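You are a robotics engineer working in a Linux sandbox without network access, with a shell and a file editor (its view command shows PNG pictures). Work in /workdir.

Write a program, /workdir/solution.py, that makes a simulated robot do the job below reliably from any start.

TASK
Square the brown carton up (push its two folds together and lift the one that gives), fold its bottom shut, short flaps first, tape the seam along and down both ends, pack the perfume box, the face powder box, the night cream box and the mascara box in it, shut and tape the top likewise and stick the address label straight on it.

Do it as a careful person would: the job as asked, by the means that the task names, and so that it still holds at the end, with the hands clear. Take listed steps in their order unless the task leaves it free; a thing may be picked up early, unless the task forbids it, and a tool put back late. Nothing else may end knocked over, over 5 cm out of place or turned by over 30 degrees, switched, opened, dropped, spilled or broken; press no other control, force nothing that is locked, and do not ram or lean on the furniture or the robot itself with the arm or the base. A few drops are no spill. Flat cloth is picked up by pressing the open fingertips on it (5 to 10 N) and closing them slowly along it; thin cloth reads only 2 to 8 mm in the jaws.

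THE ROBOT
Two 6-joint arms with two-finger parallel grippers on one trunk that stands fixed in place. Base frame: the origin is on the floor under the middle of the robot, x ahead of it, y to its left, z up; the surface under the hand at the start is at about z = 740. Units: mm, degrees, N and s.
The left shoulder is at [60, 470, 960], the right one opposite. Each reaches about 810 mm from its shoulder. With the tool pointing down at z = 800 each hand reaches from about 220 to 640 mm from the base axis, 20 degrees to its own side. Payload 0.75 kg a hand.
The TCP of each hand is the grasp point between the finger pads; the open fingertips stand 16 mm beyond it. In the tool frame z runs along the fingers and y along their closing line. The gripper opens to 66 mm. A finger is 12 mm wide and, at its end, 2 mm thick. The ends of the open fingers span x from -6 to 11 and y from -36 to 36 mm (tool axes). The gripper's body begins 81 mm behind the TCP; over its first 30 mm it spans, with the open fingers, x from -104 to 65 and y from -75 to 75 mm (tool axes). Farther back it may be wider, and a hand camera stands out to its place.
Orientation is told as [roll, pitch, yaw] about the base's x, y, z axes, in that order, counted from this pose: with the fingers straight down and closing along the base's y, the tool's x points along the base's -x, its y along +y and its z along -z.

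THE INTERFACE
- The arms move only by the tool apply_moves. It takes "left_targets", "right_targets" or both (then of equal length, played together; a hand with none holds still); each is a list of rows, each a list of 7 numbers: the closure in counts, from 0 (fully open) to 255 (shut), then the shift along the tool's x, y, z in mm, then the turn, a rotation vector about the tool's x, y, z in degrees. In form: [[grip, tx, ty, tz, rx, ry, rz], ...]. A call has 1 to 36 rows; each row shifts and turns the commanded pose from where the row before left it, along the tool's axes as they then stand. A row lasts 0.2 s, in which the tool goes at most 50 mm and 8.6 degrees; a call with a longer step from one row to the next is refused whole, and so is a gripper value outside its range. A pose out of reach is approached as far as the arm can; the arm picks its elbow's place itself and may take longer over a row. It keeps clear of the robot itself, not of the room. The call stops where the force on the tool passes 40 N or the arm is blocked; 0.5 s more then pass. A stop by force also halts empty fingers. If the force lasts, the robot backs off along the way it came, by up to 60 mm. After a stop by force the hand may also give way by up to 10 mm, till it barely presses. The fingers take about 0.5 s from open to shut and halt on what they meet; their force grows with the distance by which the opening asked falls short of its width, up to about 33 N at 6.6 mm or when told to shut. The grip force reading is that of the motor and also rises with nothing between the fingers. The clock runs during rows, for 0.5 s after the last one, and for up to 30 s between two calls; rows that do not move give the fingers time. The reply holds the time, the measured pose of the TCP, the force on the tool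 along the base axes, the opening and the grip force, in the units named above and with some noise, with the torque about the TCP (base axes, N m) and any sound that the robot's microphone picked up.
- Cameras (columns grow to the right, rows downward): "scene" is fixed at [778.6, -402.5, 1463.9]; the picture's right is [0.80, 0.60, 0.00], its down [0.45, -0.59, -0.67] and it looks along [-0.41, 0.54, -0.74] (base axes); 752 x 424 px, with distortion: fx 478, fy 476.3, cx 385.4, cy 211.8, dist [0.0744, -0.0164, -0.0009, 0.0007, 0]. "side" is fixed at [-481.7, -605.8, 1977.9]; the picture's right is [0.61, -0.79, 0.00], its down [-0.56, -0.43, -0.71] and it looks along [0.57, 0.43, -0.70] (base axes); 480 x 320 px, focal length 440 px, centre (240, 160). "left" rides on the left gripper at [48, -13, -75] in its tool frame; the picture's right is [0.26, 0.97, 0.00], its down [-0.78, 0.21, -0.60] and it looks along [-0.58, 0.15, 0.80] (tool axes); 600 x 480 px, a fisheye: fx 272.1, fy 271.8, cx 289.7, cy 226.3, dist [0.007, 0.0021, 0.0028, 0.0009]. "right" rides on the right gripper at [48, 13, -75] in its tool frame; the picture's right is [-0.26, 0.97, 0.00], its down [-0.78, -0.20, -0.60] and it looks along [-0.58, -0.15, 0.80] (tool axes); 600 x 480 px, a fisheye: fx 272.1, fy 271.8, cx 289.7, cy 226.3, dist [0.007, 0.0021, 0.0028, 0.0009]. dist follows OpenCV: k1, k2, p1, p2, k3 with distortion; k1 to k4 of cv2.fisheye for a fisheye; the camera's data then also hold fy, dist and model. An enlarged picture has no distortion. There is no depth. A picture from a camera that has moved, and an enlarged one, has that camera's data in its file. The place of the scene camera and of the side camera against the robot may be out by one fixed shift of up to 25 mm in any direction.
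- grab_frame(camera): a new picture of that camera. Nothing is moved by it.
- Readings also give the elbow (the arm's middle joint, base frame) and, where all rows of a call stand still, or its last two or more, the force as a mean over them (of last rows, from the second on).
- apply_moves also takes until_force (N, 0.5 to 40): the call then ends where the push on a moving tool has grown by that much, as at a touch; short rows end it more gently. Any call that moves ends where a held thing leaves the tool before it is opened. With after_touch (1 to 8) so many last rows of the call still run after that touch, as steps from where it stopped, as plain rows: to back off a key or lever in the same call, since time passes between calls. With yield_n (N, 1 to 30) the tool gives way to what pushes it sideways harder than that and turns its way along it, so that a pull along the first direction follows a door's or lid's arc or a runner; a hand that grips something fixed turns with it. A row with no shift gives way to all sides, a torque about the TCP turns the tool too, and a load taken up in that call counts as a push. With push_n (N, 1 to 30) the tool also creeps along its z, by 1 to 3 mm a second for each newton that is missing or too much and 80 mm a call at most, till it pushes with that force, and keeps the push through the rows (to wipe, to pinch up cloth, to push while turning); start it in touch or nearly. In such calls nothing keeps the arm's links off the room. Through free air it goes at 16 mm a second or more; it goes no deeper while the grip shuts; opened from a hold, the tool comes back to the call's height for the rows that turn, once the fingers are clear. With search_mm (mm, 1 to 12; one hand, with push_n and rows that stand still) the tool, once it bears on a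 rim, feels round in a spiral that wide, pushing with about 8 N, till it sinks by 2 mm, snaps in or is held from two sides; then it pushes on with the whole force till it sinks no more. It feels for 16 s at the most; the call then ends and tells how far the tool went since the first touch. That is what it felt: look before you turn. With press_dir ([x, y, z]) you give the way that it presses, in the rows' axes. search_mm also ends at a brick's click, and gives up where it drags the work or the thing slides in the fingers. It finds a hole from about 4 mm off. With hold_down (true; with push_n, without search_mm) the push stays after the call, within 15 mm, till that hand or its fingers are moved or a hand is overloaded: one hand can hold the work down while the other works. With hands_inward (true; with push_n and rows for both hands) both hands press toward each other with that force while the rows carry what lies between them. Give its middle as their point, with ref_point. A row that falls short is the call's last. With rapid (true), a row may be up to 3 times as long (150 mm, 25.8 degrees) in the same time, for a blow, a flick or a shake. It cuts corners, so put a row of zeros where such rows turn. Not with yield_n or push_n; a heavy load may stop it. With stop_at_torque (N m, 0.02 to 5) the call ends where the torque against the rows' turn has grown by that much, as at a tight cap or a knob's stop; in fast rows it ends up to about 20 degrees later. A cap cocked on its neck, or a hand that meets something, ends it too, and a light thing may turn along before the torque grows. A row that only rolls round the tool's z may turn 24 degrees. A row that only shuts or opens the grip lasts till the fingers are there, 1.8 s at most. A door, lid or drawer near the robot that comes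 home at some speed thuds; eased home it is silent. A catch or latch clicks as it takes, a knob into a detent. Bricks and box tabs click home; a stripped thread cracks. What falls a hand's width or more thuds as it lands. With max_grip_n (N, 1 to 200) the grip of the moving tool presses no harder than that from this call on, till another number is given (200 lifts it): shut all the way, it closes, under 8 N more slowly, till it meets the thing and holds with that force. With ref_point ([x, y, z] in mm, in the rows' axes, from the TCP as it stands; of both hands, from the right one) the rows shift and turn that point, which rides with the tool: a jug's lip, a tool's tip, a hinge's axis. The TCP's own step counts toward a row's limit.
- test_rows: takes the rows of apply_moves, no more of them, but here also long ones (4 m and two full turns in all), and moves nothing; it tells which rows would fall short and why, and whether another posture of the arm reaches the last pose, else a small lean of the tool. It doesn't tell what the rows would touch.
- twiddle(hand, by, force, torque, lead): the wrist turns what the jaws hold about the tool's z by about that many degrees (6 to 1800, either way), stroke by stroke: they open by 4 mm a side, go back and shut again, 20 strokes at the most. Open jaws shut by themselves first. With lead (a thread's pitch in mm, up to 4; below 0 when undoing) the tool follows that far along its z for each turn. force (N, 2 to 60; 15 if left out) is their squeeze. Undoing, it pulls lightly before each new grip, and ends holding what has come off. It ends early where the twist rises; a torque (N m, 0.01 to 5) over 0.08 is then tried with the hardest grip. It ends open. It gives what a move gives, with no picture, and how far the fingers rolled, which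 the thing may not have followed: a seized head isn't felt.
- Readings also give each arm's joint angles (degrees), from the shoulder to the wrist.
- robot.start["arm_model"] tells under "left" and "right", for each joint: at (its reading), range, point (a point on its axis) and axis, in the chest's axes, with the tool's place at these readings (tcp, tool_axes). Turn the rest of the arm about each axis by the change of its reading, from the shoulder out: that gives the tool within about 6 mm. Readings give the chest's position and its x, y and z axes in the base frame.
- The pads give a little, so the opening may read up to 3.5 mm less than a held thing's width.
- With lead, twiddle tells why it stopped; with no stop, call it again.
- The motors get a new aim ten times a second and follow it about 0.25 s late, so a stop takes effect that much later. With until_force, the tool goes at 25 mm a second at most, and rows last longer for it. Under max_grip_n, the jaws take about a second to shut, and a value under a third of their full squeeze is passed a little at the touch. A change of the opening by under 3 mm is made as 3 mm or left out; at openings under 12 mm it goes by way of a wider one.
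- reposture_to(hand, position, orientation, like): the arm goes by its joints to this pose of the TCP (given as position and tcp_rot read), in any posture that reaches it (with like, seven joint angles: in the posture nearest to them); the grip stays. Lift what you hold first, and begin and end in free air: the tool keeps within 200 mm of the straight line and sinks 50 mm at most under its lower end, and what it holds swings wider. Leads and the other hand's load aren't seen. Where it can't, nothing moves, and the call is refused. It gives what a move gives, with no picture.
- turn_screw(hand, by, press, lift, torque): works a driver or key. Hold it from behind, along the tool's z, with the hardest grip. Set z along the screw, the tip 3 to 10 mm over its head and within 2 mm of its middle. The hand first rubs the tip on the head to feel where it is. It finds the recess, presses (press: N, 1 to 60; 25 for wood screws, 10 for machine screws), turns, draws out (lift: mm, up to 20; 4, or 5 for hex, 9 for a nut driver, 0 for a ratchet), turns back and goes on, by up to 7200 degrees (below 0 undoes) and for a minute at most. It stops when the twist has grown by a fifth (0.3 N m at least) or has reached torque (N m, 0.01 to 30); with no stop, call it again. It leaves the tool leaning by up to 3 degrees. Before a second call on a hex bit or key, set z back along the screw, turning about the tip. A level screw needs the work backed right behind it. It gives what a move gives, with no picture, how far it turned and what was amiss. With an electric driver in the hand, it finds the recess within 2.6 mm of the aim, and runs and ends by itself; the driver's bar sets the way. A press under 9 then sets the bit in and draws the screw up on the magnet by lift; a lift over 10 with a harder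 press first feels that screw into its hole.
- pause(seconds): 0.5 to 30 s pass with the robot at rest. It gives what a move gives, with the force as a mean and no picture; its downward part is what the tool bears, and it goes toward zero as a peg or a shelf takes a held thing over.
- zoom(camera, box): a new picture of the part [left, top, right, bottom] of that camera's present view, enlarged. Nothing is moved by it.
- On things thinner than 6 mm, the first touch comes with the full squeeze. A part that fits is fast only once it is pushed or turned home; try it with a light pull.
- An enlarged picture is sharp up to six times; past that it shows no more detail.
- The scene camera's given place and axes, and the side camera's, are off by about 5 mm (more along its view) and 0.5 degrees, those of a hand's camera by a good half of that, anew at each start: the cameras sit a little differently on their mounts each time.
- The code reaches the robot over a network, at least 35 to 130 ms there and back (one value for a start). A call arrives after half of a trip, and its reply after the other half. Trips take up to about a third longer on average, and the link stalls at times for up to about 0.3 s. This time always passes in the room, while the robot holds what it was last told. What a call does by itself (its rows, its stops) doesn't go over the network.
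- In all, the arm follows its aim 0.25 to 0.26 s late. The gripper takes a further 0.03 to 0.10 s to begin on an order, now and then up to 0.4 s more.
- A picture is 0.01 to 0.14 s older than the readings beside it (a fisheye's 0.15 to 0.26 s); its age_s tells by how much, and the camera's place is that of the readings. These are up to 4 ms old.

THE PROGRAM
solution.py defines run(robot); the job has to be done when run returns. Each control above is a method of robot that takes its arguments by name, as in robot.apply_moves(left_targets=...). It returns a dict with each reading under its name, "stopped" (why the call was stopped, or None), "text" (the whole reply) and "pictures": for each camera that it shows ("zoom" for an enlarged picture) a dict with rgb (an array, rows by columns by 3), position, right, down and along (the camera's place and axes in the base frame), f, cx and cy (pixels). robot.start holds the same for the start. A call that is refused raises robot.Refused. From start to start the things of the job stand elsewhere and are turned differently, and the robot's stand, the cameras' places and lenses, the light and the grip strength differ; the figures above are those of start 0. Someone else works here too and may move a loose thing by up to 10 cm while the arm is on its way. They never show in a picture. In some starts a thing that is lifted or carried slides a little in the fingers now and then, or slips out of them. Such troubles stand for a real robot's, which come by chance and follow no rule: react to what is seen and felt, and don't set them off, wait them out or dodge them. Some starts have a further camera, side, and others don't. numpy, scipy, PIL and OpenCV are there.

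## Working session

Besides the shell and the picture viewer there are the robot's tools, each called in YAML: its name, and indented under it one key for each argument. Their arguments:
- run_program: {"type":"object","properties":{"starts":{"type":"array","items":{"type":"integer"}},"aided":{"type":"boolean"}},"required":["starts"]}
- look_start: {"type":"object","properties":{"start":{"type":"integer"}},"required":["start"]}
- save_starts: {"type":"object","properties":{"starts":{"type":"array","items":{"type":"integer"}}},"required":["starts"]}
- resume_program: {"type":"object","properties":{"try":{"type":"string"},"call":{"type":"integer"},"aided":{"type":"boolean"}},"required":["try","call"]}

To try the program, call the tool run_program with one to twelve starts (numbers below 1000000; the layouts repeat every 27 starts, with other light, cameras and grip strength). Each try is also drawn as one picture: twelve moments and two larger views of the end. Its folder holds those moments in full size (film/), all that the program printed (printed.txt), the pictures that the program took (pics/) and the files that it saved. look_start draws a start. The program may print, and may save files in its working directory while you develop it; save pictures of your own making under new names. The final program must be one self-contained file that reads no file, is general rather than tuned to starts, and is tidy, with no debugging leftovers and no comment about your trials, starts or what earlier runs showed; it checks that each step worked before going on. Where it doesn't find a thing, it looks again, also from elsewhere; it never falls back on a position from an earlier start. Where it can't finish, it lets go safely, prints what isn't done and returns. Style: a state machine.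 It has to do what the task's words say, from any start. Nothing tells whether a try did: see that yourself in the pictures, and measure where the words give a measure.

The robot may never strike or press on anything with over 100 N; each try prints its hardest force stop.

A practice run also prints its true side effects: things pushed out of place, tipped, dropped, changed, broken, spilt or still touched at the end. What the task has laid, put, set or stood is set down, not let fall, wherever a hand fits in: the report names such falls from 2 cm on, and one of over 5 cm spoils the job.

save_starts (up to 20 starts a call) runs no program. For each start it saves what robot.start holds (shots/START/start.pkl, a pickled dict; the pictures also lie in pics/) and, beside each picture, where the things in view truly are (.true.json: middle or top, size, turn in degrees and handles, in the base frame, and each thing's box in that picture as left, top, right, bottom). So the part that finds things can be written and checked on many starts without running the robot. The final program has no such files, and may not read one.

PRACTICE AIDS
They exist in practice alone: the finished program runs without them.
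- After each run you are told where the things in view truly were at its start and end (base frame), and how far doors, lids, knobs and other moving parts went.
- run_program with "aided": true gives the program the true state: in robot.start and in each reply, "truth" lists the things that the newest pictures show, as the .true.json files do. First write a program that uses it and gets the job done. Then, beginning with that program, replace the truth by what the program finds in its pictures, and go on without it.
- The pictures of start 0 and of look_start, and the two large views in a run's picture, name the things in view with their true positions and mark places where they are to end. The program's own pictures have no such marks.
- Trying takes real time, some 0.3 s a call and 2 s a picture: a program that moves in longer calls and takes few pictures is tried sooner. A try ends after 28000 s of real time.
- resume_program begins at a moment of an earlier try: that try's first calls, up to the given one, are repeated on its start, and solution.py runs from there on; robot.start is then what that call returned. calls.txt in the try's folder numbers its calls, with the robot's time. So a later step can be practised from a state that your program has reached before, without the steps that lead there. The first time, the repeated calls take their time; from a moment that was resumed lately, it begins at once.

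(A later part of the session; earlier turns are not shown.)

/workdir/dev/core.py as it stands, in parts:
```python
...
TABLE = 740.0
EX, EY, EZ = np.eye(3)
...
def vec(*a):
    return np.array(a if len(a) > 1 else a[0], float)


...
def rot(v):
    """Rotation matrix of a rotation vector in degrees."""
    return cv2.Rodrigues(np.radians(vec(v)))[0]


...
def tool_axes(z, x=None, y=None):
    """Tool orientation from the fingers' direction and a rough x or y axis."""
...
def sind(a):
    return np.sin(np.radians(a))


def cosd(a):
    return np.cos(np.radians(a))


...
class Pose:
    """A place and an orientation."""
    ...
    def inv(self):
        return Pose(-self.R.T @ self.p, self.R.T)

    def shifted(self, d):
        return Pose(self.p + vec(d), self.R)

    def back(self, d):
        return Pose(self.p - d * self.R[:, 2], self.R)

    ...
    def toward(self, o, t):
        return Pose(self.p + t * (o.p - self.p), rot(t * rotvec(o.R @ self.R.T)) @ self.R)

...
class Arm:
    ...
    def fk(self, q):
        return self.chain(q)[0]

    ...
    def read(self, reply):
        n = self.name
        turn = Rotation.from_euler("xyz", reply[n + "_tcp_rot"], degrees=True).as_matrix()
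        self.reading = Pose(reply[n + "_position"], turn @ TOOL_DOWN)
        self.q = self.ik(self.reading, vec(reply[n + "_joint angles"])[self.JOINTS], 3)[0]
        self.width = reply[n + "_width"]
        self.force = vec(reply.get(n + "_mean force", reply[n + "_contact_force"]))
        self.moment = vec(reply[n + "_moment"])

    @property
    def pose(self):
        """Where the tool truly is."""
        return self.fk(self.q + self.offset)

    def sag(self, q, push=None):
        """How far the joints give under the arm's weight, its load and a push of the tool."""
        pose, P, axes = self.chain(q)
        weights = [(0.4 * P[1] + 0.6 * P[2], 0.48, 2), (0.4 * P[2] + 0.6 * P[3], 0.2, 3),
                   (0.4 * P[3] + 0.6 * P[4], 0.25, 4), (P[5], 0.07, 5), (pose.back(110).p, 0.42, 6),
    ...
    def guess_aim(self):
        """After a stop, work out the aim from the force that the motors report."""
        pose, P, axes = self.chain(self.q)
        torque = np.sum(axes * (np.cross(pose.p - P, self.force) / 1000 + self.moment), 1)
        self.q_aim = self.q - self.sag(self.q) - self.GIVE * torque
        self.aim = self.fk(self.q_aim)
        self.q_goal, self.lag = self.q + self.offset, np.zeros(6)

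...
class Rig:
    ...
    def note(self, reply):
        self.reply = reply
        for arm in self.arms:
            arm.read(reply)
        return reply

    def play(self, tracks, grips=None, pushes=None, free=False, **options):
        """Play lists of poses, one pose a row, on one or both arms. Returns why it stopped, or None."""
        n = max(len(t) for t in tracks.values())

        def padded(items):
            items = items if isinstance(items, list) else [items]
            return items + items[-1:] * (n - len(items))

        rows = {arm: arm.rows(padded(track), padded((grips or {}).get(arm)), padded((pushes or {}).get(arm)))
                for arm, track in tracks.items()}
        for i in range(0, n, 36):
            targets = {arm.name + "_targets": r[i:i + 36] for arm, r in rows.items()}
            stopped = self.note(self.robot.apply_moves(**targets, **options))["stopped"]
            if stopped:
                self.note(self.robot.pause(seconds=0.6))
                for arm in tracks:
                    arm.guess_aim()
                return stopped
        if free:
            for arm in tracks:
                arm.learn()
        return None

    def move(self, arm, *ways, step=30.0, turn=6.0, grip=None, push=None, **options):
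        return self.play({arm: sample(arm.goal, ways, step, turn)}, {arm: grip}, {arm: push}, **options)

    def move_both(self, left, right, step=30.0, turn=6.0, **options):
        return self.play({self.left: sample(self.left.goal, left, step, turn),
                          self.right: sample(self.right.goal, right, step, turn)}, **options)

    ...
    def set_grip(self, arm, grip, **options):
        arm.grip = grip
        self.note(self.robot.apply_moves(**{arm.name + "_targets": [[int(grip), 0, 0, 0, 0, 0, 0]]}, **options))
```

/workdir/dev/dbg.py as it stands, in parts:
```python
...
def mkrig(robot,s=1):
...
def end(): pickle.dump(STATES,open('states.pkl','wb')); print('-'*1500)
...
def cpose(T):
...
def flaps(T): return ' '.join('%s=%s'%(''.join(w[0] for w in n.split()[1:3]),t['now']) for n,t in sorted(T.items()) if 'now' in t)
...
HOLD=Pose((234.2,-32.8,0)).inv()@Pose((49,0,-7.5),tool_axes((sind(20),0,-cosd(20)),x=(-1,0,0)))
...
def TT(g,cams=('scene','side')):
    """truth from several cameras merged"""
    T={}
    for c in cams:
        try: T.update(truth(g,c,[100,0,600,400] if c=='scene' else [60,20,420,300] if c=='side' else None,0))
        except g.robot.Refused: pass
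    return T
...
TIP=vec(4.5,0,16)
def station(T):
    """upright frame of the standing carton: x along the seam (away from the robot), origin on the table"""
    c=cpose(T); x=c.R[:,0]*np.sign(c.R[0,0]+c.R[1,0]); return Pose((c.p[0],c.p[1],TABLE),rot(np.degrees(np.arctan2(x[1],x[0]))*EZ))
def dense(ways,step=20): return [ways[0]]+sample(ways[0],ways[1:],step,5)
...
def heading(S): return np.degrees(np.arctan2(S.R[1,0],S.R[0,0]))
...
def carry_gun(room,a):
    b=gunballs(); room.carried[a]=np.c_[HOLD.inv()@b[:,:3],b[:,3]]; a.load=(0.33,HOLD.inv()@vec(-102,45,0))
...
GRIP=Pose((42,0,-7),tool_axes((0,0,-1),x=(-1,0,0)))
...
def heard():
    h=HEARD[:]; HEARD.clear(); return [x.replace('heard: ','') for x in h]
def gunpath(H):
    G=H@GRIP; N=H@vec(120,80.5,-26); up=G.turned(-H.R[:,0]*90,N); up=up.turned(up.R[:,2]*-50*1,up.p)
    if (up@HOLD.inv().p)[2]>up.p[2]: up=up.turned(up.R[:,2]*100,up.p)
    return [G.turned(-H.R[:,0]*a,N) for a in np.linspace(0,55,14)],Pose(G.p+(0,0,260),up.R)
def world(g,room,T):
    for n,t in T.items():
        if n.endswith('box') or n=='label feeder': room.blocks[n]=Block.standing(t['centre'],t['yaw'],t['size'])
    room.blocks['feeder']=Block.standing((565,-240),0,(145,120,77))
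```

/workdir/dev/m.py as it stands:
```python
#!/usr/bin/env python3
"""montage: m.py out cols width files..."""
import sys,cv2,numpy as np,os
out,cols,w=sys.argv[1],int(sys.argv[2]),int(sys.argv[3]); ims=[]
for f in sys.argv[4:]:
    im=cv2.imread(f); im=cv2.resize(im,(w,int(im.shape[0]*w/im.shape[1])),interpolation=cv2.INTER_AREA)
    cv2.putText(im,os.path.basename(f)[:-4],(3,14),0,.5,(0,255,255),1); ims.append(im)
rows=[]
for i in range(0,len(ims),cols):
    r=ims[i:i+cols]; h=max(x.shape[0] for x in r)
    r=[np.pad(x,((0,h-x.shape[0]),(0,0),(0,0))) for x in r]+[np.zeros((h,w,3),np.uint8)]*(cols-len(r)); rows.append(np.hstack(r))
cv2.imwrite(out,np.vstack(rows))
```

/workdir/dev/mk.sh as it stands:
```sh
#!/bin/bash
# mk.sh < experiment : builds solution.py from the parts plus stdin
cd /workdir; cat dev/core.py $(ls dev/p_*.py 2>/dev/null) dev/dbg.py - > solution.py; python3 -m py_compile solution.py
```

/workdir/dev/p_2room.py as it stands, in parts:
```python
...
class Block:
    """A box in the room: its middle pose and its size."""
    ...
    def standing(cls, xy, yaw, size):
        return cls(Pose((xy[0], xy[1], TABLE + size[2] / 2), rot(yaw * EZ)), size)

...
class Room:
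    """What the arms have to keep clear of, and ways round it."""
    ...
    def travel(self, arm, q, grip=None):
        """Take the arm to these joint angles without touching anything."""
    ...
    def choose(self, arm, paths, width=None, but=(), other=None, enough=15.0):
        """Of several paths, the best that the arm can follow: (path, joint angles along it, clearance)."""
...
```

View /workdir/runs/067_start1/film.png

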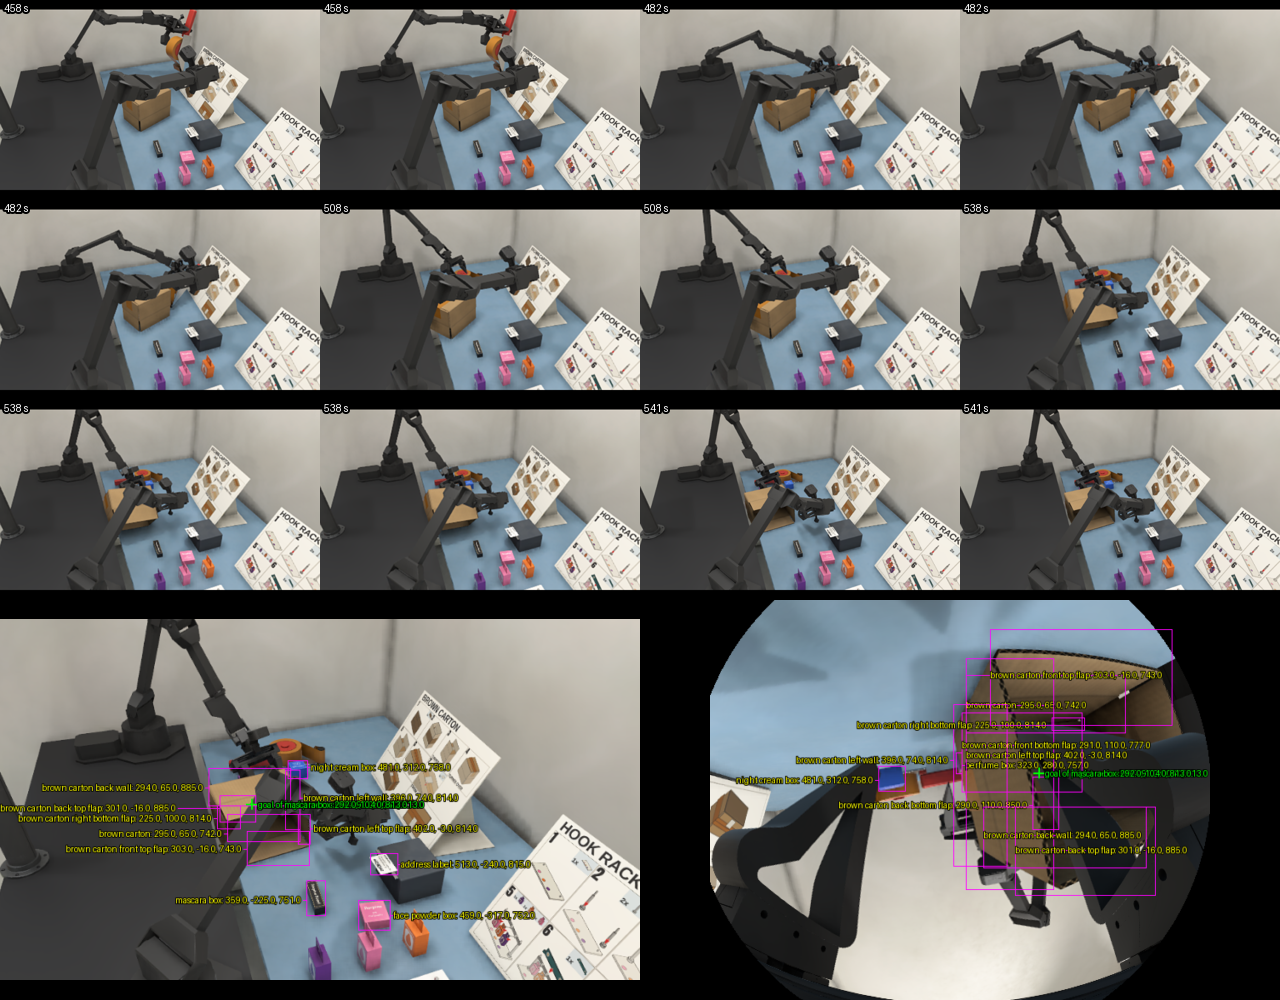

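```bash
cd /workdir; grep -h -o "stopped in row[^']*" runs/*/printed.txt | sed 's/row [0-9]*/row N/; s/[0-9.]* N/X N/g' | cut -c1-260 | sort | uniq -c | sort -rn | head; for r in 032 033 034 037 038 039 040; do echo "=== $r"; awk '/^def run/{p=1} p' runs/${r}_start1/solution.py; done
```

```text
      9 stopped in rowX N (left hand): the arm was blocked; the commanded pose is now the measured one
      2 stopped in rowX N (left hand): the force on the tool passed its limit at X N (the readings are from after the stop); the commanded pose is now the measured one
      1 stopped in rowX N (left hand): the force on the tool passed its limit at X N (the readings are from after the stop); the commanded pose is now the measured one [ 15.4  67.5  50.7  98.8  90.9 127.8]
      1 stopped in rowX N (left hand): the arm was blocked; the commanded pose is now the measured one [ 15.3  59.6  53.4 101.4  55.5 128.7] err [-0.8 -2.1 -1.   1.6 -0.1  2.7] w 23.6 F [-6.4  1.5 -2.3]
      1 stopped in rowX N (left hand): the arm was blocked (hand on something outside); the commanded pose is now the measured one t 27.1  
=== 032
def run(robot):
    g=mkrig(robot); L,R=g.arms
    box=[170,60,520,330]; C=(-1,0,16); X=460
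    # drag
    p=Pose((395,60,752),tool_axes((0,0,-1),y=(0,1,0))).back(16)
    go(g,L,p.shifted((0,0,50)),0); g.move(L,p,step=12,push=((0,0,-7),(4,0,16))); g.move(L,p.shifted((X-395,0,0)),step=12,push=((0,0,-7),(4,0,16)))
    g.move(L,p.shifted((X-395,0,70)),grip=255); T=truth(g,'scene',box,0); print(walls(T))
    def tl(y,z,t): return Pose((X,y,z),tool_axes((0,-sind(t),-cosd(t)),y=(1,0,0)))@Pose(-vec(C))
    def tr(y,z,t): return Pose((X,y,z),tool_axes((0,sind(t),-cosd(t)),y=(-1,0,0)))@Pose(-vec(C))
    y0=T['c left wall']['centre'][1]+70; a,b=19,22
    l0=tl(y0+12,740+11*sind(a),a); r0=tr(y0-352,740+11*sind(b),b)
    go(g,L,l0.shifted((0,0,60))); go(g,R,r0.shifted((0,0,60)),255)
    g.move_both([l0.shifted((0,0,12))],[r0.shifted((0,0,12))],step=15,free=True)
    g.play({L:sample(L.goal,[l0],4)+[l0]*2,R:sample(R.goal,[r0],4)+[r0]*2},pushes={L:((0,0,-8),C),R:((0,0,-8),C)})
    zl,zr=(L.pose@C)[2],(R.pose@C)[2]; print(zl,zr)
    l1=tl(y0,zl,a); r1=tr(y0-340,zr+5.7,b)
    g.play({L:sample(L.goal,[l1],3),R:sample(R.goal,[r1.shifted((0,-10,0)),r1],3)},pushes={L:((0,0,-2),C)})
    for F in (10,25):
        g.play({L:[l1]*3,R:[r1]*3},pushes={L:((0,-F,-2),C),R:((0,F,0),C)}); print(F,L.pose@C,R.pose@C,truth(g,'scene',box,0)['c left wall']['now'])
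    tip=R.pose@C; tl0=L.pose@C
    def arc(t): return tr(tip[1]+140*(cosd(2)-cosd(t)),tip[2]+140*(sind(t)-sind(2)),b)
    a0=2
    for t,F,lam in ((8,25,19),(16,18,19),(30,10,25),(45,6,38),(60,4,40),(75,3,40),(90,2,40),(103,2,45)):
        P={L:((0,-F,-3),C),R:((0,F,0),C)}; l2=tl(tl0[1],zl+11*(sind(lam)-sind(a)),lam)
        s=g.play({L:[L.goal.toward(l2,x) for x in np.linspace(0,1,6)[1:]],R:[arc(x) for x in np.linspace(a0,t,6)[1:]]+[arc(t)]},pushes=P); a0=t
        T=truth(g,'scene',box,0); print(t,F,s,L.pose.p-l2.p,R.pose.p-arc(t).p,L.force,R.force,flaps(T))
    g.play({R:[arc(x) for x in np.linspace(a0,40,12)]}); T=truth(g,'scene',box,0); print(flaps(T))
    g.move_both([L.goal.shifted((0,10,10)),L.goal.shifted((-40,60,160))],[R.goal.shifted((0,-15,20)),R.goal.shifted((-60,-40,80))])
    T=TT(g); print(flaps(T),walls(T))
    end()
=== 033
def run(robot):
    g=mkrig(robot); L,R=g.arms
    g.swing(L,vec(0,-20,100,0,80,0),grip=0)
    T=TT(g); c=vec(T['c back wall']['centre'])
    ps=55; G=Pose(c+(-116+15,-44,0),tool_axes((cosd(ps),sind(ps),0),x=(1,0,0)))
    pre=G.back(55); pre=pre.turned(-pre.R[:,0]*8*np.sign(pre.R[2,1])*-1,pre.p); print(G,pre,R.postures(G),R.q)
    if pre.R[2,2]>0: pre=G.back(55); pre=pre.turned(-pre.R[:,0]*8*np.sign(pre.R[2,1]),pre.p)
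    go(g,R,pre.shifted((0,-30,90)),60); g.move(R,pre,free=True); TT(g)
    g.move(R,G,step=12); g.set_grip(R,255); show(g,'grip',[R]); T=TT(g); print(flaps(T))
    G1=Pose((G.p[0]+40,G.p[1],1015),G.R); g.move(R,G1,step=15); T=TT(g); print(flaps(T))
    G2=Pose((492,-14,1015),rot(90*EY)@G.R); print(R.postures(G2),R.q)
    g.move(R,G2,step=15,turn=5); T=TT(g); print(flaps(T),walls(T))
    G3=G2.shifted((0,0,957-1015)); g.move(R,G3,step=8); T=TT(g); print(flaps(T),walls(T))
    g.set_grip(R,150); g.move(R,G3.shifted((0,-20,50)),G3.shifted((-60,-150,80))); T=TT(g); print(flaps(T),walls(T))
    end()
=== 034
def run(robot):
    g=mkrig(robot); L,R=g.arms; C=vec(4,0,16)
    T=TT(g,('side',)); H=vec(T['c back wall']['centre'])+(-1.7,100,15); t0=T['c right wall']['now']
    def at(t,off=0):
        n=vec(cosd(t),sind(t),0); d=vec(-sind(t),cosd(t),0); m=vec(cosd(t/2+45),sind(t/2+45),0)
        return Pose(H+d*105+n*(7+off),tool_axes(-m*sind(65)-EZ*cosd(65),x=-EZ))@Pose(-C)
    go(g,L,at(t0,40).shifted((0,0,60)),255); g.move(L,at(t0,20),free=True)
    for top in (100,115,130,145):
        g.play({L:[at(t) for t in np.arange(t0,top+1,4)]}); T=TT(g,('side',)); print(top,flaps(T),L.force)
        g.play({L:[at(t) for t in np.arange(top,t0-1,-4)]}); T=TT(g,('side',)); print('  back',flaps(T),L.force)
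    end()
=== 037
def run(robot):
    g=mkrig(robot); L,R=g.arms; C=vec(4,0,16)
    T=TT(g,('side',)); print(flaps(T)); Hs={L:vec(T['c left bottom flap']['pivot']),R:vec(T['c right bottom flap']['pivot'])}; n0=unit(Hs[L]-Hs[R]); print(Hs.values())
    def at(a,f,off=0):
        n=n0*a.side; lam=np.interp(f,[0,90,135],[55,30,22]); up=-n*sind(f)+EZ*cosd(f); out=n*cosd(f)+EZ*sind(f)
        return Pose(Hs[a]+up*48+out*(5+off)+EX*6,tool_axes(-n*sind(lam)-EZ*cosd(lam),x=-EX))@Pose(-C)
    for a in g.arms: g.move(a,a.goal.shifted((0,40*a.side,30))); print(enter(g,a,[at(a,0,70),at(a,0),at(a,90),at(a,135)],255))
    g.move_both([at(L,0,15)],[at(R,0,15)],free=True)
    for top in (30,60,90,115,135):
        g.play({a:[at(a,t) for t in np.arange(0,top+1,5)] for a in g.arms}); T=TT(g,('side',)); print(top,flaps(T),L.force,L.pose.p-L.goal.p,R.force,R.pose.p-R.goal.p)
        g.play({a:[at(a,t) for t in np.arange(top,-1,-8)]+[at(a,0,10)] for a in g.arms}); T=TT(g,('side',)); print('  back',flaps(T),T['c back wall']['centre'])
    g.note(robot.pause(seconds=20)); T=TT(g,('side',)); print('  later',flaps(T))
    end()
=== 038
def run(robot):
    g=mkrig(robot); L,R=g.arms; room=Room(g)
    g.move_both([L.goal.shifted((0,40,60))],[R.goal.shifted((0,-40,60))])
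    T=TT(g); S=station(T); print(S,heading(S),flaps(T))
    room.blocks['carton']=Block.standing(S.p,heading(S),(208,148,232))
    room.travel(L,vec(0,-20,100,0,80,0),255)
    def G(S,z=217): return S@Pose((-30,-72,z),tool_axes((sind(30),0,-cosd(30)),x=-EZ))
    S1=Pose((430,40,TABLE),rot(25*EZ))
    ways=[G(S,280),G(S),G(S,222)]+[G(S.toward(S1,t),222) for t in np.linspace(0,1,8)]+[G(S1),G(S1,280)]
    reach(room,R,ways,100); g.move(R,ways[1],step=12); g.set_grip(R,255); print(R.width)
    g.move(R,*ways[2:-1],step=12,turn=4); g.set_grip(R,170); g.move(R,ways[-1],step=15)
    T=TT(g); S=station(T); print(S,heading(S),flaps(T)); room.blocks['carton']=Block.standing(S.p,heading(S),(208,148,232))
    def at(a,f,off=0,s=-35):
        n=EY*a.side; lam=np.interp(f,[0,90],[55,40]); up=-n*sind(f)+EZ*cosd(f); out=n*cosd(f)+EZ*sind(f)
        return S@Pose(vec(s,70*a.side,162)+up*50+out*(6+off),tool_axes(-n*sind(lam)-EZ*cosd(lam),x=-EZ))@Pose(-TIP)
    def F(a,f,N): return (S.R@(-N*(EY*a.side*cosd(f)+EZ*sind(f))),TIP)
    for a in (R,L): reach(room,a,[at(a,0,50),at(a,0),at(a,45),at(a,90)],255)
    g.move_both([at(L,0,12)],[at(R,0,12)],free=True)
    for f0,f1 in ((0,15),(15,30),(30,60),(60,90)):
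        fs=list(np.linspace(f0,f1,7))+[f1]
        g.play({a:[at(a,f) for f in fs] for a in g.arms},pushes={a:[F(a,f,4) for f in fs] for a in g.arms})
        T=TT(g,('side',)); print(f1,flaps(T),L.force,L.pose.p-L.goal.p,R.force,R.pose.p-R.goal.p)
    g.play({R:[at(R,f) for f in np.linspace(90,30,10)]}); T=TT(g); print(flaps(T),station(T),heading(station(T)))
    end()
=== 039
def run(robot):
    g=mkrig(robot); L,R=g.arms; room=Room(g); R.grip=170
    T=TT(g); S=station(T); print(S,heading(S),flaps(T))
    room.blocks['carton']=Block.standing(S.p,heading(S),(208,148,232))
    def G(f,d=0): return S@Pose((-70,-72,162+50),tool_axes((sind(50),0,-cosd(50)),x=-EZ)).back(d).turned(-f*EX,(0,-70,162))
    reach(room,R,[G(0,70),G(0),G(20),G(40),G(65),G(65,70)],100); g.move(R,G(0),step=12); g.set_grip(R,255); print(R.width)
    def P(z): return S@Pose((0,10,z),tool_axes((0,-sind(15),-cosd(15)),x=-EZ))@Pose(-TIP)
    reach(room,L,[P(260),P(150)],70); print(L.width)
    g.move(L,P(200),free=True); g.move(L,P(178),step=8); g.set_grip(L,0); T=TT(g,('side',)); print(flaps(T),L.width,L.force)
    for z in (170,162,154,146):
        g.move(L,P(z),step=3,push=((0,0,-6),TIP)); T=TT(g,('side',)); print(z,flaps(T),L.width,L.force,L.pose.p-L.goal.p)
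    for f in (15,35):
        g.move(R,G(f),turn=3); T=TT(g,('side',)); print(f,flaps(T),R.width,R.force,R.pose.p-R.goal.p)
    g.set_grip(L,110); g.move(L,P(260)); T=TT(g,('side',)); print('L out',flaps(T))
    g.move(L,P(260).shifted((-50,120,20)))
    for f in (50,65):
        g.move(R,G(f),turn=3); T=TT(g,('side',)); print(f,flaps(T),R.width,R.force,R.pose.p-R.goal.p)
    g.move(R,G(40),turn=3); g.set_grip(R,200); g.move(R,G(40,70),step=12); T=TT(g); print('R out',flaps(T),station(T),heading(station(T)))
    end()
=== 040
def run(robot):
    g=mkrig(robot); L,R=g.arms; room=Room(g)
    T=TT(g); S=station(T); print(S,heading(S),flaps(T))
    room.blocks['carton']=Block.standing(S.p,heading(S),(208,148,232))
    def at(a,f,off=0,s=-35):
        n=EY*a.side; lam=np.interp(f,[0,90],[55,40]); up=-n*sind(f)+EZ*cosd(f); out=n*cosd(f)+EZ*sind(f)
        return S@Pose(vec(s,70*a.side,162)+up*52+out*(6+off),tool_axes(-n*sind(lam)-EZ*cosd(lam),x=-EZ))@Pose(-TIP)
    def F(a,f,N): return (S.R@(-N*(EY*a.side*cosd(f)+EZ*sind(f))),TIP)
    reach(room,R,[at(R,26,50),at(R,26),at(R,45),at(R,90)],255); reach(room,L,[at(L,0,50),at(L,0),at(L,45),at(L,90)],255)
    g.move_both([at(L,0,10)],[at(R,26,10)],free=True)
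    K=[(0,26,0,0),(6,52,5,6),(35,66,7,7),(65,80,7,7),(90,90,7,7)]
    for k0,k1 in zip(K,K[1:]):
        ks=[vec(k0)+(vec(k1)-k0)*t for t in list(np.linspace(0,1,7))+[1]]
        g.play({a:[at(a,k[i]) for k in ks] for i,a in enumerate(g.arms)},pushes={a:[F(a,k[i],k[2+i]) for k in ks] for i,a in enumerate(g.arms)})
        T=TT(g,('side',)); print(k1,flaps(T),L.force,L.pose.p-L.goal.p,R.force,R.pose.p-R.goal.p)
    g.play({R:[at(R,f) for f in np.linspace(90,25,10)]}); T=TT(g); S=station(T); print(flaps(T),S,heading(S))
    def H1(f): return S@Pose(vec(62,-50,162)+vec(0,sind(f),cosd(f))*50+vec(0,-cosd(f),sind(f))*4,tool_axes((cosd(54)*cosd(48),sind(54)*cosd(48),-sind(48)),x=-EZ))@Pose(-TIP)
    g.move(R,H1(25),grip=0,free=True); fs=list(np.linspace(25,90,12))+[90]
    g.play({R:[H1(f) for f in fs]},pushes={R:[((0,0,-np.interp(f,[45,90],[0,12])),TIP) for f in fs]})
    T=TT(g,('side',)); print('hold',flaps(T),R.force,R.pose.p-R.goal.p)
    g.move(L,L.goal.back(60)); T=TT(g); S=station(T); print('L off',flaps(T),S,heading(S),R.force,R.pose.p-R.goal.p)
    room.blocks['carton']=Block.standing(S.p,heading(S),(208,148,170))
    take_gun(g,room); show(g,'gun')
    w=[gunp((-135,0,116),68,EX),gunp((-116,0,116),68,EX),gunp((-116,0,166),68,EX),gunp((-104,0,178),75,EX),gunp((60,0,178),70,EX),gunp((104,0,178),50,EX),gunp((116,0,111),45,EX)]
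    print(reach(room,L,[S@p@HOLD for p in w])); g.move(L,L.goal,free=True); T=TT(g); print(T['red tape gun'],S@w[0]@vec(-139.3,52.7,0))
    end()
```

```bash
cd /workdir; for r in 062 064 065; do echo "=== $r"; awk '/^def run/{p=1} p' runs/${r}_start1/solution.py;  grep -v '^-----' runs/${r}_start1/printed.txt | cut -c1-200; done
```

```text
=== 062
def run(robot):
  try:
    global HOLD
    g=mkrig(robot); L,R=g.arms; room=Room(g); HOLD=Pose((234.2,-32.8,0)).inv()@GRIP
    T=TT(g); S=station(T)
    HOLD=gunhold(g,T,'start'); carry_gun(room,L); RC=HOLD.inv().p; print(L.q)
    st={'t':0}
    W=lambda s,z,a: S@gunp((s,st['t'],z),a,EX)@HOLD
    def to(s,z,a,f=(0,0),step=5,pic=0):
        why=g.move(L,W(s,z,a),step=step,turn=3,push=(S.R@(f[0],0,f[1]),RC)); T=TT(g,('scene',)); G=S.inv()@L.pose@HOLD.inv(); tr=trueroller(T,S)
        print(vec(s,z,a),vec(f),'read',G.p,round(np.degrees(np.arctan2(-G.R[2,0],-G.R[0,0])),1),'true',tr,'F',S.R.T@L.force,'w',L.width,(S.inv()@station(T).p)[:2],heard())
        if pic: szoom(g,L.pose@RC,45,'side')
        if why or abs(tr[1])>18: raise Trouble(why)
        return G.p
    for f in (3,6,8,10): to(-116,112,80,(f,0))
    to(-116,125,80,(10,2)); to(-116,140,80,(9,3));to(-116,155,80,(7,3),pic=1); to(-116,168,80,(2,3)); to(-114,186,80,(0,3)); to(-98,184,82,(1,1)); to(-94,178,82,(2,-4)); to(-50,178,85,(3,-4),pic=1)
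    P2=S@Pose((5,-56,166),tool_axes((0,sind(55),-cosd(55)),x=-EZ))@Pose(-TIP)
    g.move(R,R.pose.shifted((0,0,15)),step=5)
    g.move(R,P2.shifted((0,0,15)),step=15); g.move(R,P2,P2,step=5,push=((0,0,-16),TIP))
    to(0,178,68,(4,-4),8); to(50,178,50,(4,-4),8); st['t']=-4; to(90,178,32,(5,-4),7)
    for f in (5,6,7,8,9):
        p=to(114,176,27,(f,-3),5)
        if p[0]>112: break
    to(116,162,25,(-3,-3),4); to(116,156,25,(-8,-3),3); to(116,144,25,(-10,-4),3); to(116,130,25,(-10,-4),3); to(116,116,25,(-10,-4),3,1)
  finally: end()
restored 1.69
start slip [-1.4 -1.7  0.1  0.3] res [-0.4 -0.5 -0.   0.4  0.5  0. ]
[ 58.2  11.  119.  166.2  40.9  16. ]
[-116.  112.   80.] [3. 0.] read [-116.7    2.1  111.3] 80.2 true [-116.4    2.1  110.8   80.4] F [-3.2  2.3 -2.7] w 21.8 [ 0.1 -0.1] []
[-116.  112.   80.] [6. 0.] read [-113.8    1.1  111.3] 80.3 true [-116.6    1.5  110.4   79.4] F [-4.8  2.8 -3. ] w 21.8 [ 0.1 -0.1] []
[-116.  112.   80.] [8. 0.] read [-103.5    1.8  111. ] 81.6 true [-114.6    1.   110.1   78.5] F [-4.3  3.3 -3.3] w 22.5 [ 0.1 -0.1] []
[-116.  112.   80.] [10.  0.] read [-93.5   2.6 111.5] 83.3 true [-115.8   -0.8  110.5   76.8] F [-5.5  3.1 -2.1] w 23.2 [ 0.1 -0.1] []
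[-116.  125.   80.] [10.  2.] read [-88.9   2.9 123.2] 84.3 true [-117.1   -0.2  121.4   76.3] F [-5.9 -0.9 -8.8] w 23.4 [ 0.1 -0.1] ['rip']
[-116.  140.   80.] [9. 3.] read [-88.5   1.4 140.2] 84.3 true [-115.4   -2.5  138.4   76.6] F [-4.2 -0.6 -9.2] w 23.4 [ 0.1 -0.1] ['rip']
[-116.  155.   80.] [7. 3.] read [-88.8   2.1 156. ] 84.0 true [-114.5   -2.8  154.4   76.6] F [-2.1 -1.6 -8.9] w 23.6 [ 0.1 -0.1] []
[-116.  168.   80.] [2. 3.] read [-105.9   -0.9  170.2] 80.9 true [-113.3   -8.9  167.1   78.7] F [ 0.1 -1.4 -7.5] w 22.1 [ 0.1 -0.1] []
[-114.  186.   80.] [0. 3.] read [-111.5   -0.5  187.5] 80.2 true [-113.1   -8.3  184.5   79.7] F [ 0.4 -0.9 -8.3] w 21.8 [ 0.1 -0.1] []
[-98. 184.  82.] [1. 1.] read [-91.1   0.3 184.1] 82.6 true [-91.7  -6.9 180.8  82.4] F [-1.6  3.9 -3.5] w 21.8 [ 0.1 -0.1] []
[-94. 178.  82.] [ 2. -4.] read [-85.6  -1.5 180. ] 83.2 true [-85.3  -6.6 176.3  83.3] F [-0.8 -1.7  5.6] w 21.8 [0.2 0. ] ['rip']
[-50. 178.  85.] [ 3. -4.] read [-49.4  -2.2 179.8] 85.9 true [-47.7  -4.7 176.3  86.3] F [-5.2  3.8  2.8] w 21.8 [0.2 0. ] ['rip']
[  0. 178.  68.] [ 4. -4.] read [-54.5 -11.3 168. ] 68.4 true [ -92.  -115.3  170.7   56.9] F [-14.3  -3.8  -3.1] w 22.7 [ 0.4 -1.3] ['rip, snap']
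Traceback (most recent call last):
  File "solution.py", line 724, in run
    to(0,178,68,(4,-4),8); to(50,178,50,(4,-4),8); st['t']=-4; to(90,178,32,(5,-4),7)
    ~~^^^^^^^^^^^^^^^^^^^
  File "solution.py", line 717, in to
    if why or abs(tr[1])>18: raise Trouble(why)
                             ^^^^^^^^^^^^^^^^^^
<run_path>.Trouble: None
=== 064
def run(robot):
  try:
    global HOLD
    g=mkrig(robot); L,R=g.arms; room=Room(g); HOLD=Pose((234.2,-32.8,0)).inv()@GRIP
    T=TT(g); S=station(T); szoom(g,S@(-104,0,140),45,'scene')
    HOLD=gunhold(g,T,'start'); carry_gun(room,L); RC=HOLD.inv().p
    st={'t':0}
    W=lambda s,z,a: S@gunp((s,st['t'],z),a,EX)@HOLD
    def to(s,z,a,f=(0,0),step=5,pic=0):
        why=g.move(L,W(s,z,a),step=step,turn=3,push=(S.R@(f[0],0,f[1]),RC)); T=TT(g,('scene',)); G=S.inv()@L.pose@HOLD.inv(); tr=trueroller(T,S)
        print(vec(s,z,a),vec(f),'read',G.p,round(np.degrees(np.arctan2(-G.R[2,0],-G.R[0,0])),1),'true',tr,'F',S.R.T@L.force,'w',L.width,(S.inv()@station(T).p)[:2],heard())
        if pic: szoom(g,L.pose@RC,45,pic)
        if why or abs(tr[1])>22: raise Trouble(why)
        return G.p
    P2=S@Pose((15,-61,166),tool_axes((0,sind(55),-cosd(55)),x=-EZ))@Pose(-TIP)
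    g.move(R,R.pose.shifted((0,0,15)),step=5)
    g.move(R,P2.shifted(S.R@(25,-10,15)),P2.shifted((0,0,10)),step=15); g.move(R,P2,P2,step=5,push=((0,0,-18),TIP))
    D=3
    for s,a in ((-55,78),(-20,70),(15,60),(50,48),(80,35),(98,28)):
        p=to(s,178,a,(D,-6),7); D=np.clip(D+.2*(s-p[0]),0,9)
    for k in range(6):
        p=to(114,176,26,(D,-5),4)
        if p[0]>111: break
        D+=1
    to(116,162,25,(-3,-3),4); to(116,156,25,(-8,-3),3); to(116,144,25,(-9,-4),3); to(116,130,25,(-9,-4),3); to(116,116,25,(-9,-4),3,'scene')
  finally: end()
restored 0.75
start slip [-0.1 -5.2 -0.4  0.4] res [-0.2 -0.1 -0.   0.2  0.1  0. ]
[-55. 178.  78.] [ 3. -6.] read [-39.    3.1 176.2] 80.3 true [-37.6   2.  176.   80.7] F [-3.1  3.3  2.5] w 21.8 [-0.2 -0.2] ['rip, rip']
[-20. 178.  70.] [ 0. -6.] read [-29.7   0.6 176.9] 68.2 true [-27.8   3.5 176.7  68.6] F [-2.7  3.3  3.3] w 21.8 [-0.4 -2.4] ['rip']
[ 15. 178.  60.] [ 1.9 -6. ] read [ 15.7   3.  176.6] 59.4 true [ 13.6   4.8 176.6  58.9] F [-3.6  3.   3.5] w 21.8 [-0.3 -2.5] ['rip']
[ 50. 178.  48.] [ 1.8 -6. ] read [ 50.1   5.5 175.1] 47.3 true [ 46.9   9.6 175.7  46.3] F [-6.1  3.7  3.1] w 21.8 [-0.2 -2.5] ['rip, rip']
[ 80. 178.  35.] [ 1.8 -6. ] read [ 81.1   8.  171.8] 34.8 true [ 76.8  11.4 175.6  32.8] F [-5.2  3.8  1.8] w 22.1 [-0.1 -2.6] ['rip, rip']
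[ 98. 178.  28.] [ 1.6 -6. ] read [ 99.    7.9 169.9] 27.9 true [ 92.6   9.2 176.1  25. ] F [-5.4  3.   3.3] w 22.1 [-0.1 -2.6] ['rip']
[114. 176.  26.] [ 1.3 -5. ] read [128.   12.2 144. ] 31.0 true [129.5  10.2 138.8  32.1] F [-9.   4.8 -3.3] w 21.8 [-0.7 -2.9] []
[116. 162.  25.] [-3. -3.] read [113.4   6.4 143. ] 27.0 true [114.7   6.2 137.4  28.2] F [-7.6  5.8 -1.4] w 21.8 [-1.  -2.9] []
[116. 156.  25.] [-8. -3.] read [106.9   3.4 141.4] 25.7 true [114.3   5.8 126.3  30. ] F [ 3.5 -0.2 -2.6] w 22.3 [-1.  -2.9] ['rip']
[116. 144.  25.] [-9. -4.] read [103.7   5.2 125.5] 25.4 true [114.5   5.5 106.   31.4] F [ 5.7 -0.9 -2. ] w 22.7 [-1.  -2.9] ['rip']
[116. 130.  25.] [-9. -4.] read [103.2   5.5 113. ] 25.6 true [114.8   5.9  92.1  31.9] F [ 5.   0.1 -1.4] w 22.9 [-1.  -2.9] []
[116. 116.  25.] [-9. -4.] read [101.9   6.7  97.3] 25.4 true [113.8   6.2  76.1  31.9] F [ 2.2  1.9 -1.8] w 22.9 [-1. -3.] []
=== 065
def run(robot):
  try:
    global HOLD
    g=mkrig(robot); L,R=g.arms; room=Room(g); HOLD=Pose((234.2,-32.8,0)).inv()@GRIP
    T=TT(g); S=station(T)
    carry_gun(room,L); RC=HOLD.inv().p
    W=lambda s,z,a: S@gunp((s,0,z),a,EX)@HOLD
    def to(s,z,a,f=(0,0),step=5,pic=0):
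        why=g.move(L,W(s,z,a),step=step,turn=3,push=(S.R@(f[0],0,f[1]),RC)); T=TT(g,('scene',)); G=S.inv()@L.pose@HOLD.inv(); tr=trueroller(T,S)
        print(vec(s,z,a),vec(f),'read',G.p,round(np.degrees(np.arctan2(-G.R[2,0],-G.R[0,0])),1),'true',tr,'F',S.R.T@L.force,'w',L.width,(S.inv()@station(T).p)[:2],heard())
        if pic: szoom(g,L.pose@RC,45,pic)
        return G.p
    to(116,140,25,(-9,-1),3); to(116,128,25,(-9,-1),3)
    for a in (35,42,48,54,60,66): to(116,128,a,(-5,-1),3)
    to(150,135,60); to(150,260,60,step=15)
    g.move(R,R.pose.shifted((0,0,20)),R.pose.shifted((0,-150,100)),step=15)
    szoom(g,S@(0,0,140),80,'scene'); szoom(g,S@(0,0,140),50,'side')
    P=lookp(R,S@(190,-190,270),S@(104,0,130),-EZ); room.blocks['c']=Block(S@Pose((0,0,83)),(210,150,166))
    print(R.postures(P)); reach(room,R,[P,P.back(5)],but=()); zoomat(g,R,S@(104,0,130),90)
  finally: end()
restored 0.49
[116. 140.  25.] [-9. -1.] read [102.1   3.5 134.8] 23.9 true [116.4   8.9 102.8  33.4] F [ 6.9 -0.3 -2.7] w 23.6 [0. 0.] ['rip']
[116. 128.  25.] [-9. -1.] read [101.9   2.6 123.1] 24.0 true [116.3   6.1  90.6  33.5] F [ 5.4  0.6 -1.7] w 23.6 [-0.1 -0.1] []
[116. 128.  35.] [-5. -1.] read [100.   12.1  63.4] 30.8 true [117.4  15.5  33.   40.2] F [-2.   1.6 -2.3] w 23.8 [-0.2  1.1] ['stopped in row 12 (left hand): the arm was blocked; the commanded pose i
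[116. 128.  42.] [-5. -1.] read [ 81.2  -2.1 107. ] 39.4 true [103.2   2.9  79.   48.9] F [ 7.9 -5.8 -7.6] w 23.8 [-30.4  -0.1] []
[116. 128.  48.] [-5. -1.] read [ 79.8  -2.8 106.8] 45.0 true [104.2   2.1  82.3  54.6] F [ 7.9 -5.9 -6.4] w 23.8 [-30.4  -0.1] []
[116. 128.  54.] [-5. -1.] read [ 82.5  -2.2 107.7] 50.9 true [108.7   2.9  85.9  60.3] F [ 7.7 -5.6 -6.2] w 23.6 [-31.4   0.1] []
[116. 128.  60.] [-5. -1.] read [ 78.6  -4.2 108.2] 56.2 true [106.1  -1.8  89.2  65.5] F [ 6.7 -6.1 -6.5] w 23.6 [-40.5   1.1] []
[116. 128.  66.] [-5. -1.] read [ 78.3  -4.8 107.2] 62.2 true [109.1  -0.9  90.6  71.8] F [ 6.5 -5.9 -6.4] w 23.6 [-47.8   1.7] []
[150. 135.  60.] [0. 0.] read [144.    1.4 118.9] 61.3 true [173.8   3.3 101.6  70.7] F [-6.3  5.2 -4. ] w 23.6 [-48.    1.9] ['snap']
[150. 260.  60.] [0. 0.] read [145.1   0.6 230.2] 60.3 true [174.4   3.3 212.6  69.6] F [-1.2  1.6 -6.2] w 23.6 [-48.    1.9] []
[]
Traceback (most recent call last):
  File "solution.py", line 723, in run
    print(R.postures(P)); reach(room,R,[P,P.back(5)],but=()); zoomat(g,R,S@(104,0,130),90)
                          ~~~~~^^^^^^^^^^^^^^^^^^^^^^^^^^^^^
  File "solution.py", line 654, in reach
    path,qs,gap=room.choose(a,[dense(ways)],but=but); room.travel(a,qs[0],grip); return gap
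                ~~~~~~~~~~~^^^^^^^^^^^^^^^^^^^^^^^^^
  File "solution.py", line 559, in choose
    raise Trouble("the %s arm does not reach %s" % (arm.name, paths[0][-1].p.round()))
<run_path>.Trouble: the right arm does not reach [625.  -0. 996.]
```

```bash
cd /workdir; python3 - <<'E'
import re
s=open('dev/core.py').read()
s=s.replace('''            if stopped:
                self.note(self.robot.pause(seconds=0.6))
                for arm in tracks:
                    arm.guess_aim()
                return stopped
''','''            if stopped:
                for arm in tracks:
                    arm.halted()
                return stopped
''')
s=s.replace('''    @property
    def goal(self):''','''    def halted(self):
        """After a stop the robot aims at the pose that it reads."""
        self.q_aim, self.aim = self.q, self.fk(self.q)
        self.q_goal, self.lag = self.q + self.offset, np.zeros(6)

    @property
    def goal(self):''')
s=s.replace('"""After a stop, work out the aim from the force that the motors report."""','"""Work out the aim from the force that the motors report."""')
open('dev/core.py','w').write(s)
E
sed -n 300,312p runs/065_start1/calls.txt
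dev/mk.sh <<'E'
def run(robot):
  try:
    global HOLD
    g=mkrig(robot); L,R=g.arms; room=Room(g); HOLD=Pose((234.2,-32.8,0)).inv()@GRIP; carry_gun(room,L)
    T=TT(g); S=station(T); world(g,room,T); print(S,heading(S),L.q,R.q)
    room.blocks['carton']=Block.standing(S.p,heading(S),(208,148,168))
    roll,up=gunpath(Pose((331,392,769)))
    print(g.move(L,L.goal.shifted((-90,0,40)),step=15),L.q)
    print(g.move(L,up,step=20,turn=4,free=True),L.q); g.move(L,roll[-1].shifted((0,0,5)),step=15,turn=4)
    L.load=(0.1,L.load[1]); g.play({L:roll[::-1]}); g.set_grip(L,0); L.load=(0,np.zeros(3)); room.carried[L]=np.zeros((0,4))
    g.move(L,roll[0].back(120)); T=TT(g); print(T.get('red tape gun'),heard()); S=station(T); print(S,heading(S))
    S1=Pose((410,60,TABLE),rot(22*EZ))
    def hand(a,C,th,flip,z,off=0,p=38):
        y=rot(th*EY)@EX*flip; d=vec(0,-a.side*cosd(p),-sind(p)); d=d-(d@y)*y
        return C@Pose((0,a.side*(74+off),z),tool_axes(d,y=y))@Pose(-TIP)
    def keys(sg): return [(S,0,106),(S,0,135)]+[(S.toward(S1,t),sg*180*t,170) for t in np.linspace(0,1,37)]+[(S1,sg*180,90),(S1,sg*180,60)]
    sg=1
    c={a:room.choose(a,[dense([hand(a,S,0,f,106,40)]+[hand(a,C,th,f,z) for C,th,z in keys(sg)]+[hand(a,S1,sg*180,f,60,40)]) for f in (1,-1)],66,but=('carton',)) for a in g.arms}
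    fl={a:np.sign(c[a][0][0].R[:,1]@S.R[:,0]) for a in g.arms}
    for a in g.arms: room.travel(a,c[a][1][0],0)
    g.move_both(*[[hand(a,S,0,fl[a],106,10)] for a in g.arms],step=12,free=True)
    def play(ks,N):
        g.play({a:[hand(a,C,th,fl[a],z) for C,th,z in ks] for a in g.arms},pushes={a:[(-a.side*n*C.R[:,1],TIP) for (C,th,z),n in zip(ks,np.broadcast_to(N,len(ks)))] for a in g.arms})
        T=TT(g); C=S.inv()@cpose(T); print(ks[-1][1:],C.p,C.R[:,2]*100,[(S.inv()@a.pose@TIP,a.force) for a in g.arms],heard()); return C
    N=14
    play([(S,0,106)]*6,np.linspace(0,N,6)); C=play([(S,0,z) for z in np.linspace(106,170,9)],N)
    if C.p[2]<150: return
    K=keys(sg)[2:-2]; play(K[:10],N); play(K[10:19],N); play(K[19:28],N); play(K[28:],N); play([(S1,sg*180,z) for z in np.linspace(170,56,16)],N); play([(S1,sg*180,56)]*6,np.linspace(N,-1,6))
    g.move_both(*[[hand(a,S1,sg*180,fl[a],60,40)] for a in g.arms],step=12); T=TT(g); print(flaps(T),station(T),heading(station(T)),heard())
  finally: end()
E
```

```text
300 448.9 s apply_moves
301 449.0 s zoom
302 451.9 s apply_moves
303 452.0 s zoom
304 454.4 s apply_moves
305 454.5 s zoom
306 457.9 s apply_moves
307 458.0 s zoom
308 458.1 s zoom
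```

resume_program:
  try: "065_start1"
  call: 308
  aided: true

```text
start 1: the program ran to its end; ended at 499 s after 23 calls; force stops 0; side effects: pc carton is still touched; pc carton back is still touched; picture: runs/068_start1/film.png
truly, at the start (base frame, mm): perfume box middle [323.0, 280.0, 757.0], turned 13.0 degrees; brown carton inside top [355.0, 105.0, 813.0], turned -90.0 degrees; face powder box middle [459.0, -317.0, 752.0], turned -10.0 degrees; night cream box middle [473.0, 291.0, 758.0], turned 164.0 degrees; mascara box middle [359.0, -225.0, 751.0], turned 175.0 degrees; address label middle [513.0, -240.0, 815.0], turned -90.0 degrees; brown carton left bottom flap middle [318.0, 135.0, 748.0], turned to 0.0 degrees (shut 90.0, open 0.0); brown carton front bottom flap middle [314.0, 105.0, 742.0], turned to 0.0 degrees (shut 90.0, open 0.0); brown carton left wall middle [395.0, 135.0, 748.0], turned to 2.0 degrees (shut 90.0, open 0.0); brown carton back bottom flap middle [314.0, -35.0, 751.0], turned to 0.0 degrees (shut 90.0, open 0.0); brown carton right bottom flap middle [318.0, -65.0, 744.0], turned to -0.0 degrees (shut 90.0, open 0.0); brown carton left top flap middle [472.0, 135.0, 748.0], turned to 0.0 degrees (shut 90.0, open 0.0); brown carton front top flap middle [476.0, 105.0, 742.0], turned to 0.0 degrees (shut 90.0, open 0.0); brown carton back wall middle [395.0, -35.0, 751.0], turned to 178.0 degrees (shut 90.0, open 0.0); brown carton right wall middle [395.0, -65.0, 744.0], turned to 2.0 degrees (shut 90.0, open 0.0); brown carton back top flap middle [476.0, -35.0, 751.0], turned to 0.0 degrees (shut 90.0, open 0.0)
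truly, at the end (base frame, mm): brown carton middle [358.0, 89.0, 868.0], turned -158.0 degrees; perfume box middle [323.0, 280.0, 757.0], turned 13.0 degrees; brown carton inside top [385.0, 21.0, 906.0], turned -158.0 degrees; face powder box middle [459.0, -317.0, 752.0], turned -10.0 degrees; night cream box middle [472.0, 292.0, 758.0], turned 163.0 degrees; mascara box middle [359.0, -225.0, 751.0], turned 175.0 degrees; address label middle [513.0, -240.0, 815.0], turned -90.0 degrees; brown carton back wall middle [411.0, -45.0, 864.0], turned to 90.6 degrees (shut 90.0, open 0.0); brown carton back bottom flap middle [398.0, -13.0, 910.0], turned to 90.2 degrees (shut 90.0, open 0.0); brown carton front bottom flap middle [372.0, 54.0, 913.0], turned to 90.2 degrees (shut 90.0, open 0.0); brown carton left bottom flap middle [446.0, 46.0, 908.0], turned to 89.9 degrees (shut 90.0, open 0.0); brown carton right bottom flap middle [324.0, -5.0, 908.0], turned to 89.9 degrees (shut 90.0, open 0.0); brown carton front top flap middle [357.0, 90.0, 787.0], turned to 1.1 degrees (shut 90.0, open 0.0); brown carton back top flap middle [410.0, -42.0, 783.0], turned to 0.9 degrees (shut 90.0, open 0.0); brown carton left wall middle [479.0, 60.0, 866.0], turned to 89.4 degrees (shut 90.0, open 0.0); brown carton right wall middle [290.0, -17.0, 866.0], turned to 89.4 degrees (shut 90.0, open 0.0)
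truly, parts that move: brown carton left bottom flap turns from 90 (shut) to 0 (open) degrees: 0 at the start, 0 to 89.9 on the way, 89.9 at the end; brown carton front bottom flap turns from 90 (shut) to 0 (open) degrees: 0 at the start, 0 to 90.3 on the way, 90.2 at the end; brown carton left wall turns from 90 (shut) to 0 (open) degrees: 2 at the start, 2 to 89.4 on the way, 89.4 at the end; brown carton back bottom flap turns from 90 (shut) to 0 (open) degrees: 0 at the start, 0 to 90.3 on the way, 90.2 at the end; brown carton right bottom flap turns from 90 (shut) to 0 (open) degrees: -0 at the start, -0 to 89.9 on the way, 89.9 at the end; brown carton left top flap turns from 90 (shut) to 0 (open) degrees: 0 at the start, 0 to 1.3 on the way, 1.3 at the end; brown carton front top flap turns from 90 (shut) to 0 (open) degrees: 0 at the start, 0 to 1.4 on the way, 1.1 at the end; brown carton back wall turns from 90 (shut) to 0 (open) degrees: 178 at the start, 90.6 to 178 on the way, 90.6 at the end
restored 0.64
[384.3  23.  740. ] z[  0.   0. 100.] y[-37.  93.   0.] 21.674990178783045 [ 19.   38.7  50.8  87.3  50.5 117.3] [  17.6   26.    74.2 -121.7  -87.5   81. ]
None [ 23.1  18.1  75.6  91.6  46.7 111. ]
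None [-21.4  13.9 123.4  74.2 104.6  -4.3]
{'name': 'red tape gun', 'centre': [430.0, 412.0, 769.0], 'size': [307.0, 125.0, 58.0], 'yaw': 1.0, 'tilt': 0, 'foot_top_z': [740.0, 798.0], 'handles': [[336.0, 393.0, 769.0]]} []
[384.3  23.  740. ] z[  0.   0. 100.] y[-37.  93.   0.] 21.674990178783045
travel right strayed [  28.8   37.9   84.1 -117.7  -67.1 -112.1] [  27.8   40.8   84.4 -120.1  -65.  -116.3]
(0, 106) [ -0.2  -1.2 116.5] [   0.    -0.1 -100. ] [(array([  1.1,  75.2, 104.8]), array([-8.1, 16.8,  1.3])), (array([  3.3, -78.3, 104.9]), array([  1.9, -17. ,   1.5]))] []
(0, np.float64(170.0)) [ -0.4  -1.1 126. ] [   0.3    3.1 -100. ] [(array([  0.1,  73.7, 170.8]), array([-5.5, 13.4, -2.6])), (array([  2.1, -77.8, 166.3]), array([  6.6, -12.2,  -3.6]))] []
------------------------------------------------------------------------------------------------------------------------------------------------------------------------------------------------------------------------------------------------------------------------------------------------------------------------------------------------------------------------------------------------------------------------------------------------------------------------------------------------------------------------------------------------------------------------------------------------------------------------------------------------------------------------------------------------------------------------------------------------------------------------------------------------------------------------------------------------------------------------------------------------------------------------------------------------------------------------------------------------------------------------------------------------------------------------------------------------------------------------------------------------------------------------------------------------------------------------------------------------------------------------------------------------------------------------------------------------------------------------------------------------------------------------------------------------------------------------------------------------------------------------------------------------------------
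```

```bash
cd /workdir; tail -14 runs/068_start1/calls.txt; ls runs/068_start1/pics | tail -8; dev/m.py v/a.png 2 700 $(ls runs/068_start1/pics/*zoom*.png | tail -4)
```

```text
318 476.4 s zoom
319 476.5 s zoom
320 481.4 s apply_moves
321 483.0 s reposture_to
322 485.0 s apply_moves
323 491.6 s apply_moves
324 492.6 s apply_moves
325 493.8 s apply_moves
326 495.6 s apply_moves
327 495.8 s zoom
328 495.9 s zoom
329 498.5 s apply_moves
330 498.6 s zoom
331 498.7 s zoom
372_zoom.json
372_zoom.png
373_zoom.json
373_zoom.png
375_zoom.json
375_zoom.png
376_zoom.json
376_zoom.png
```

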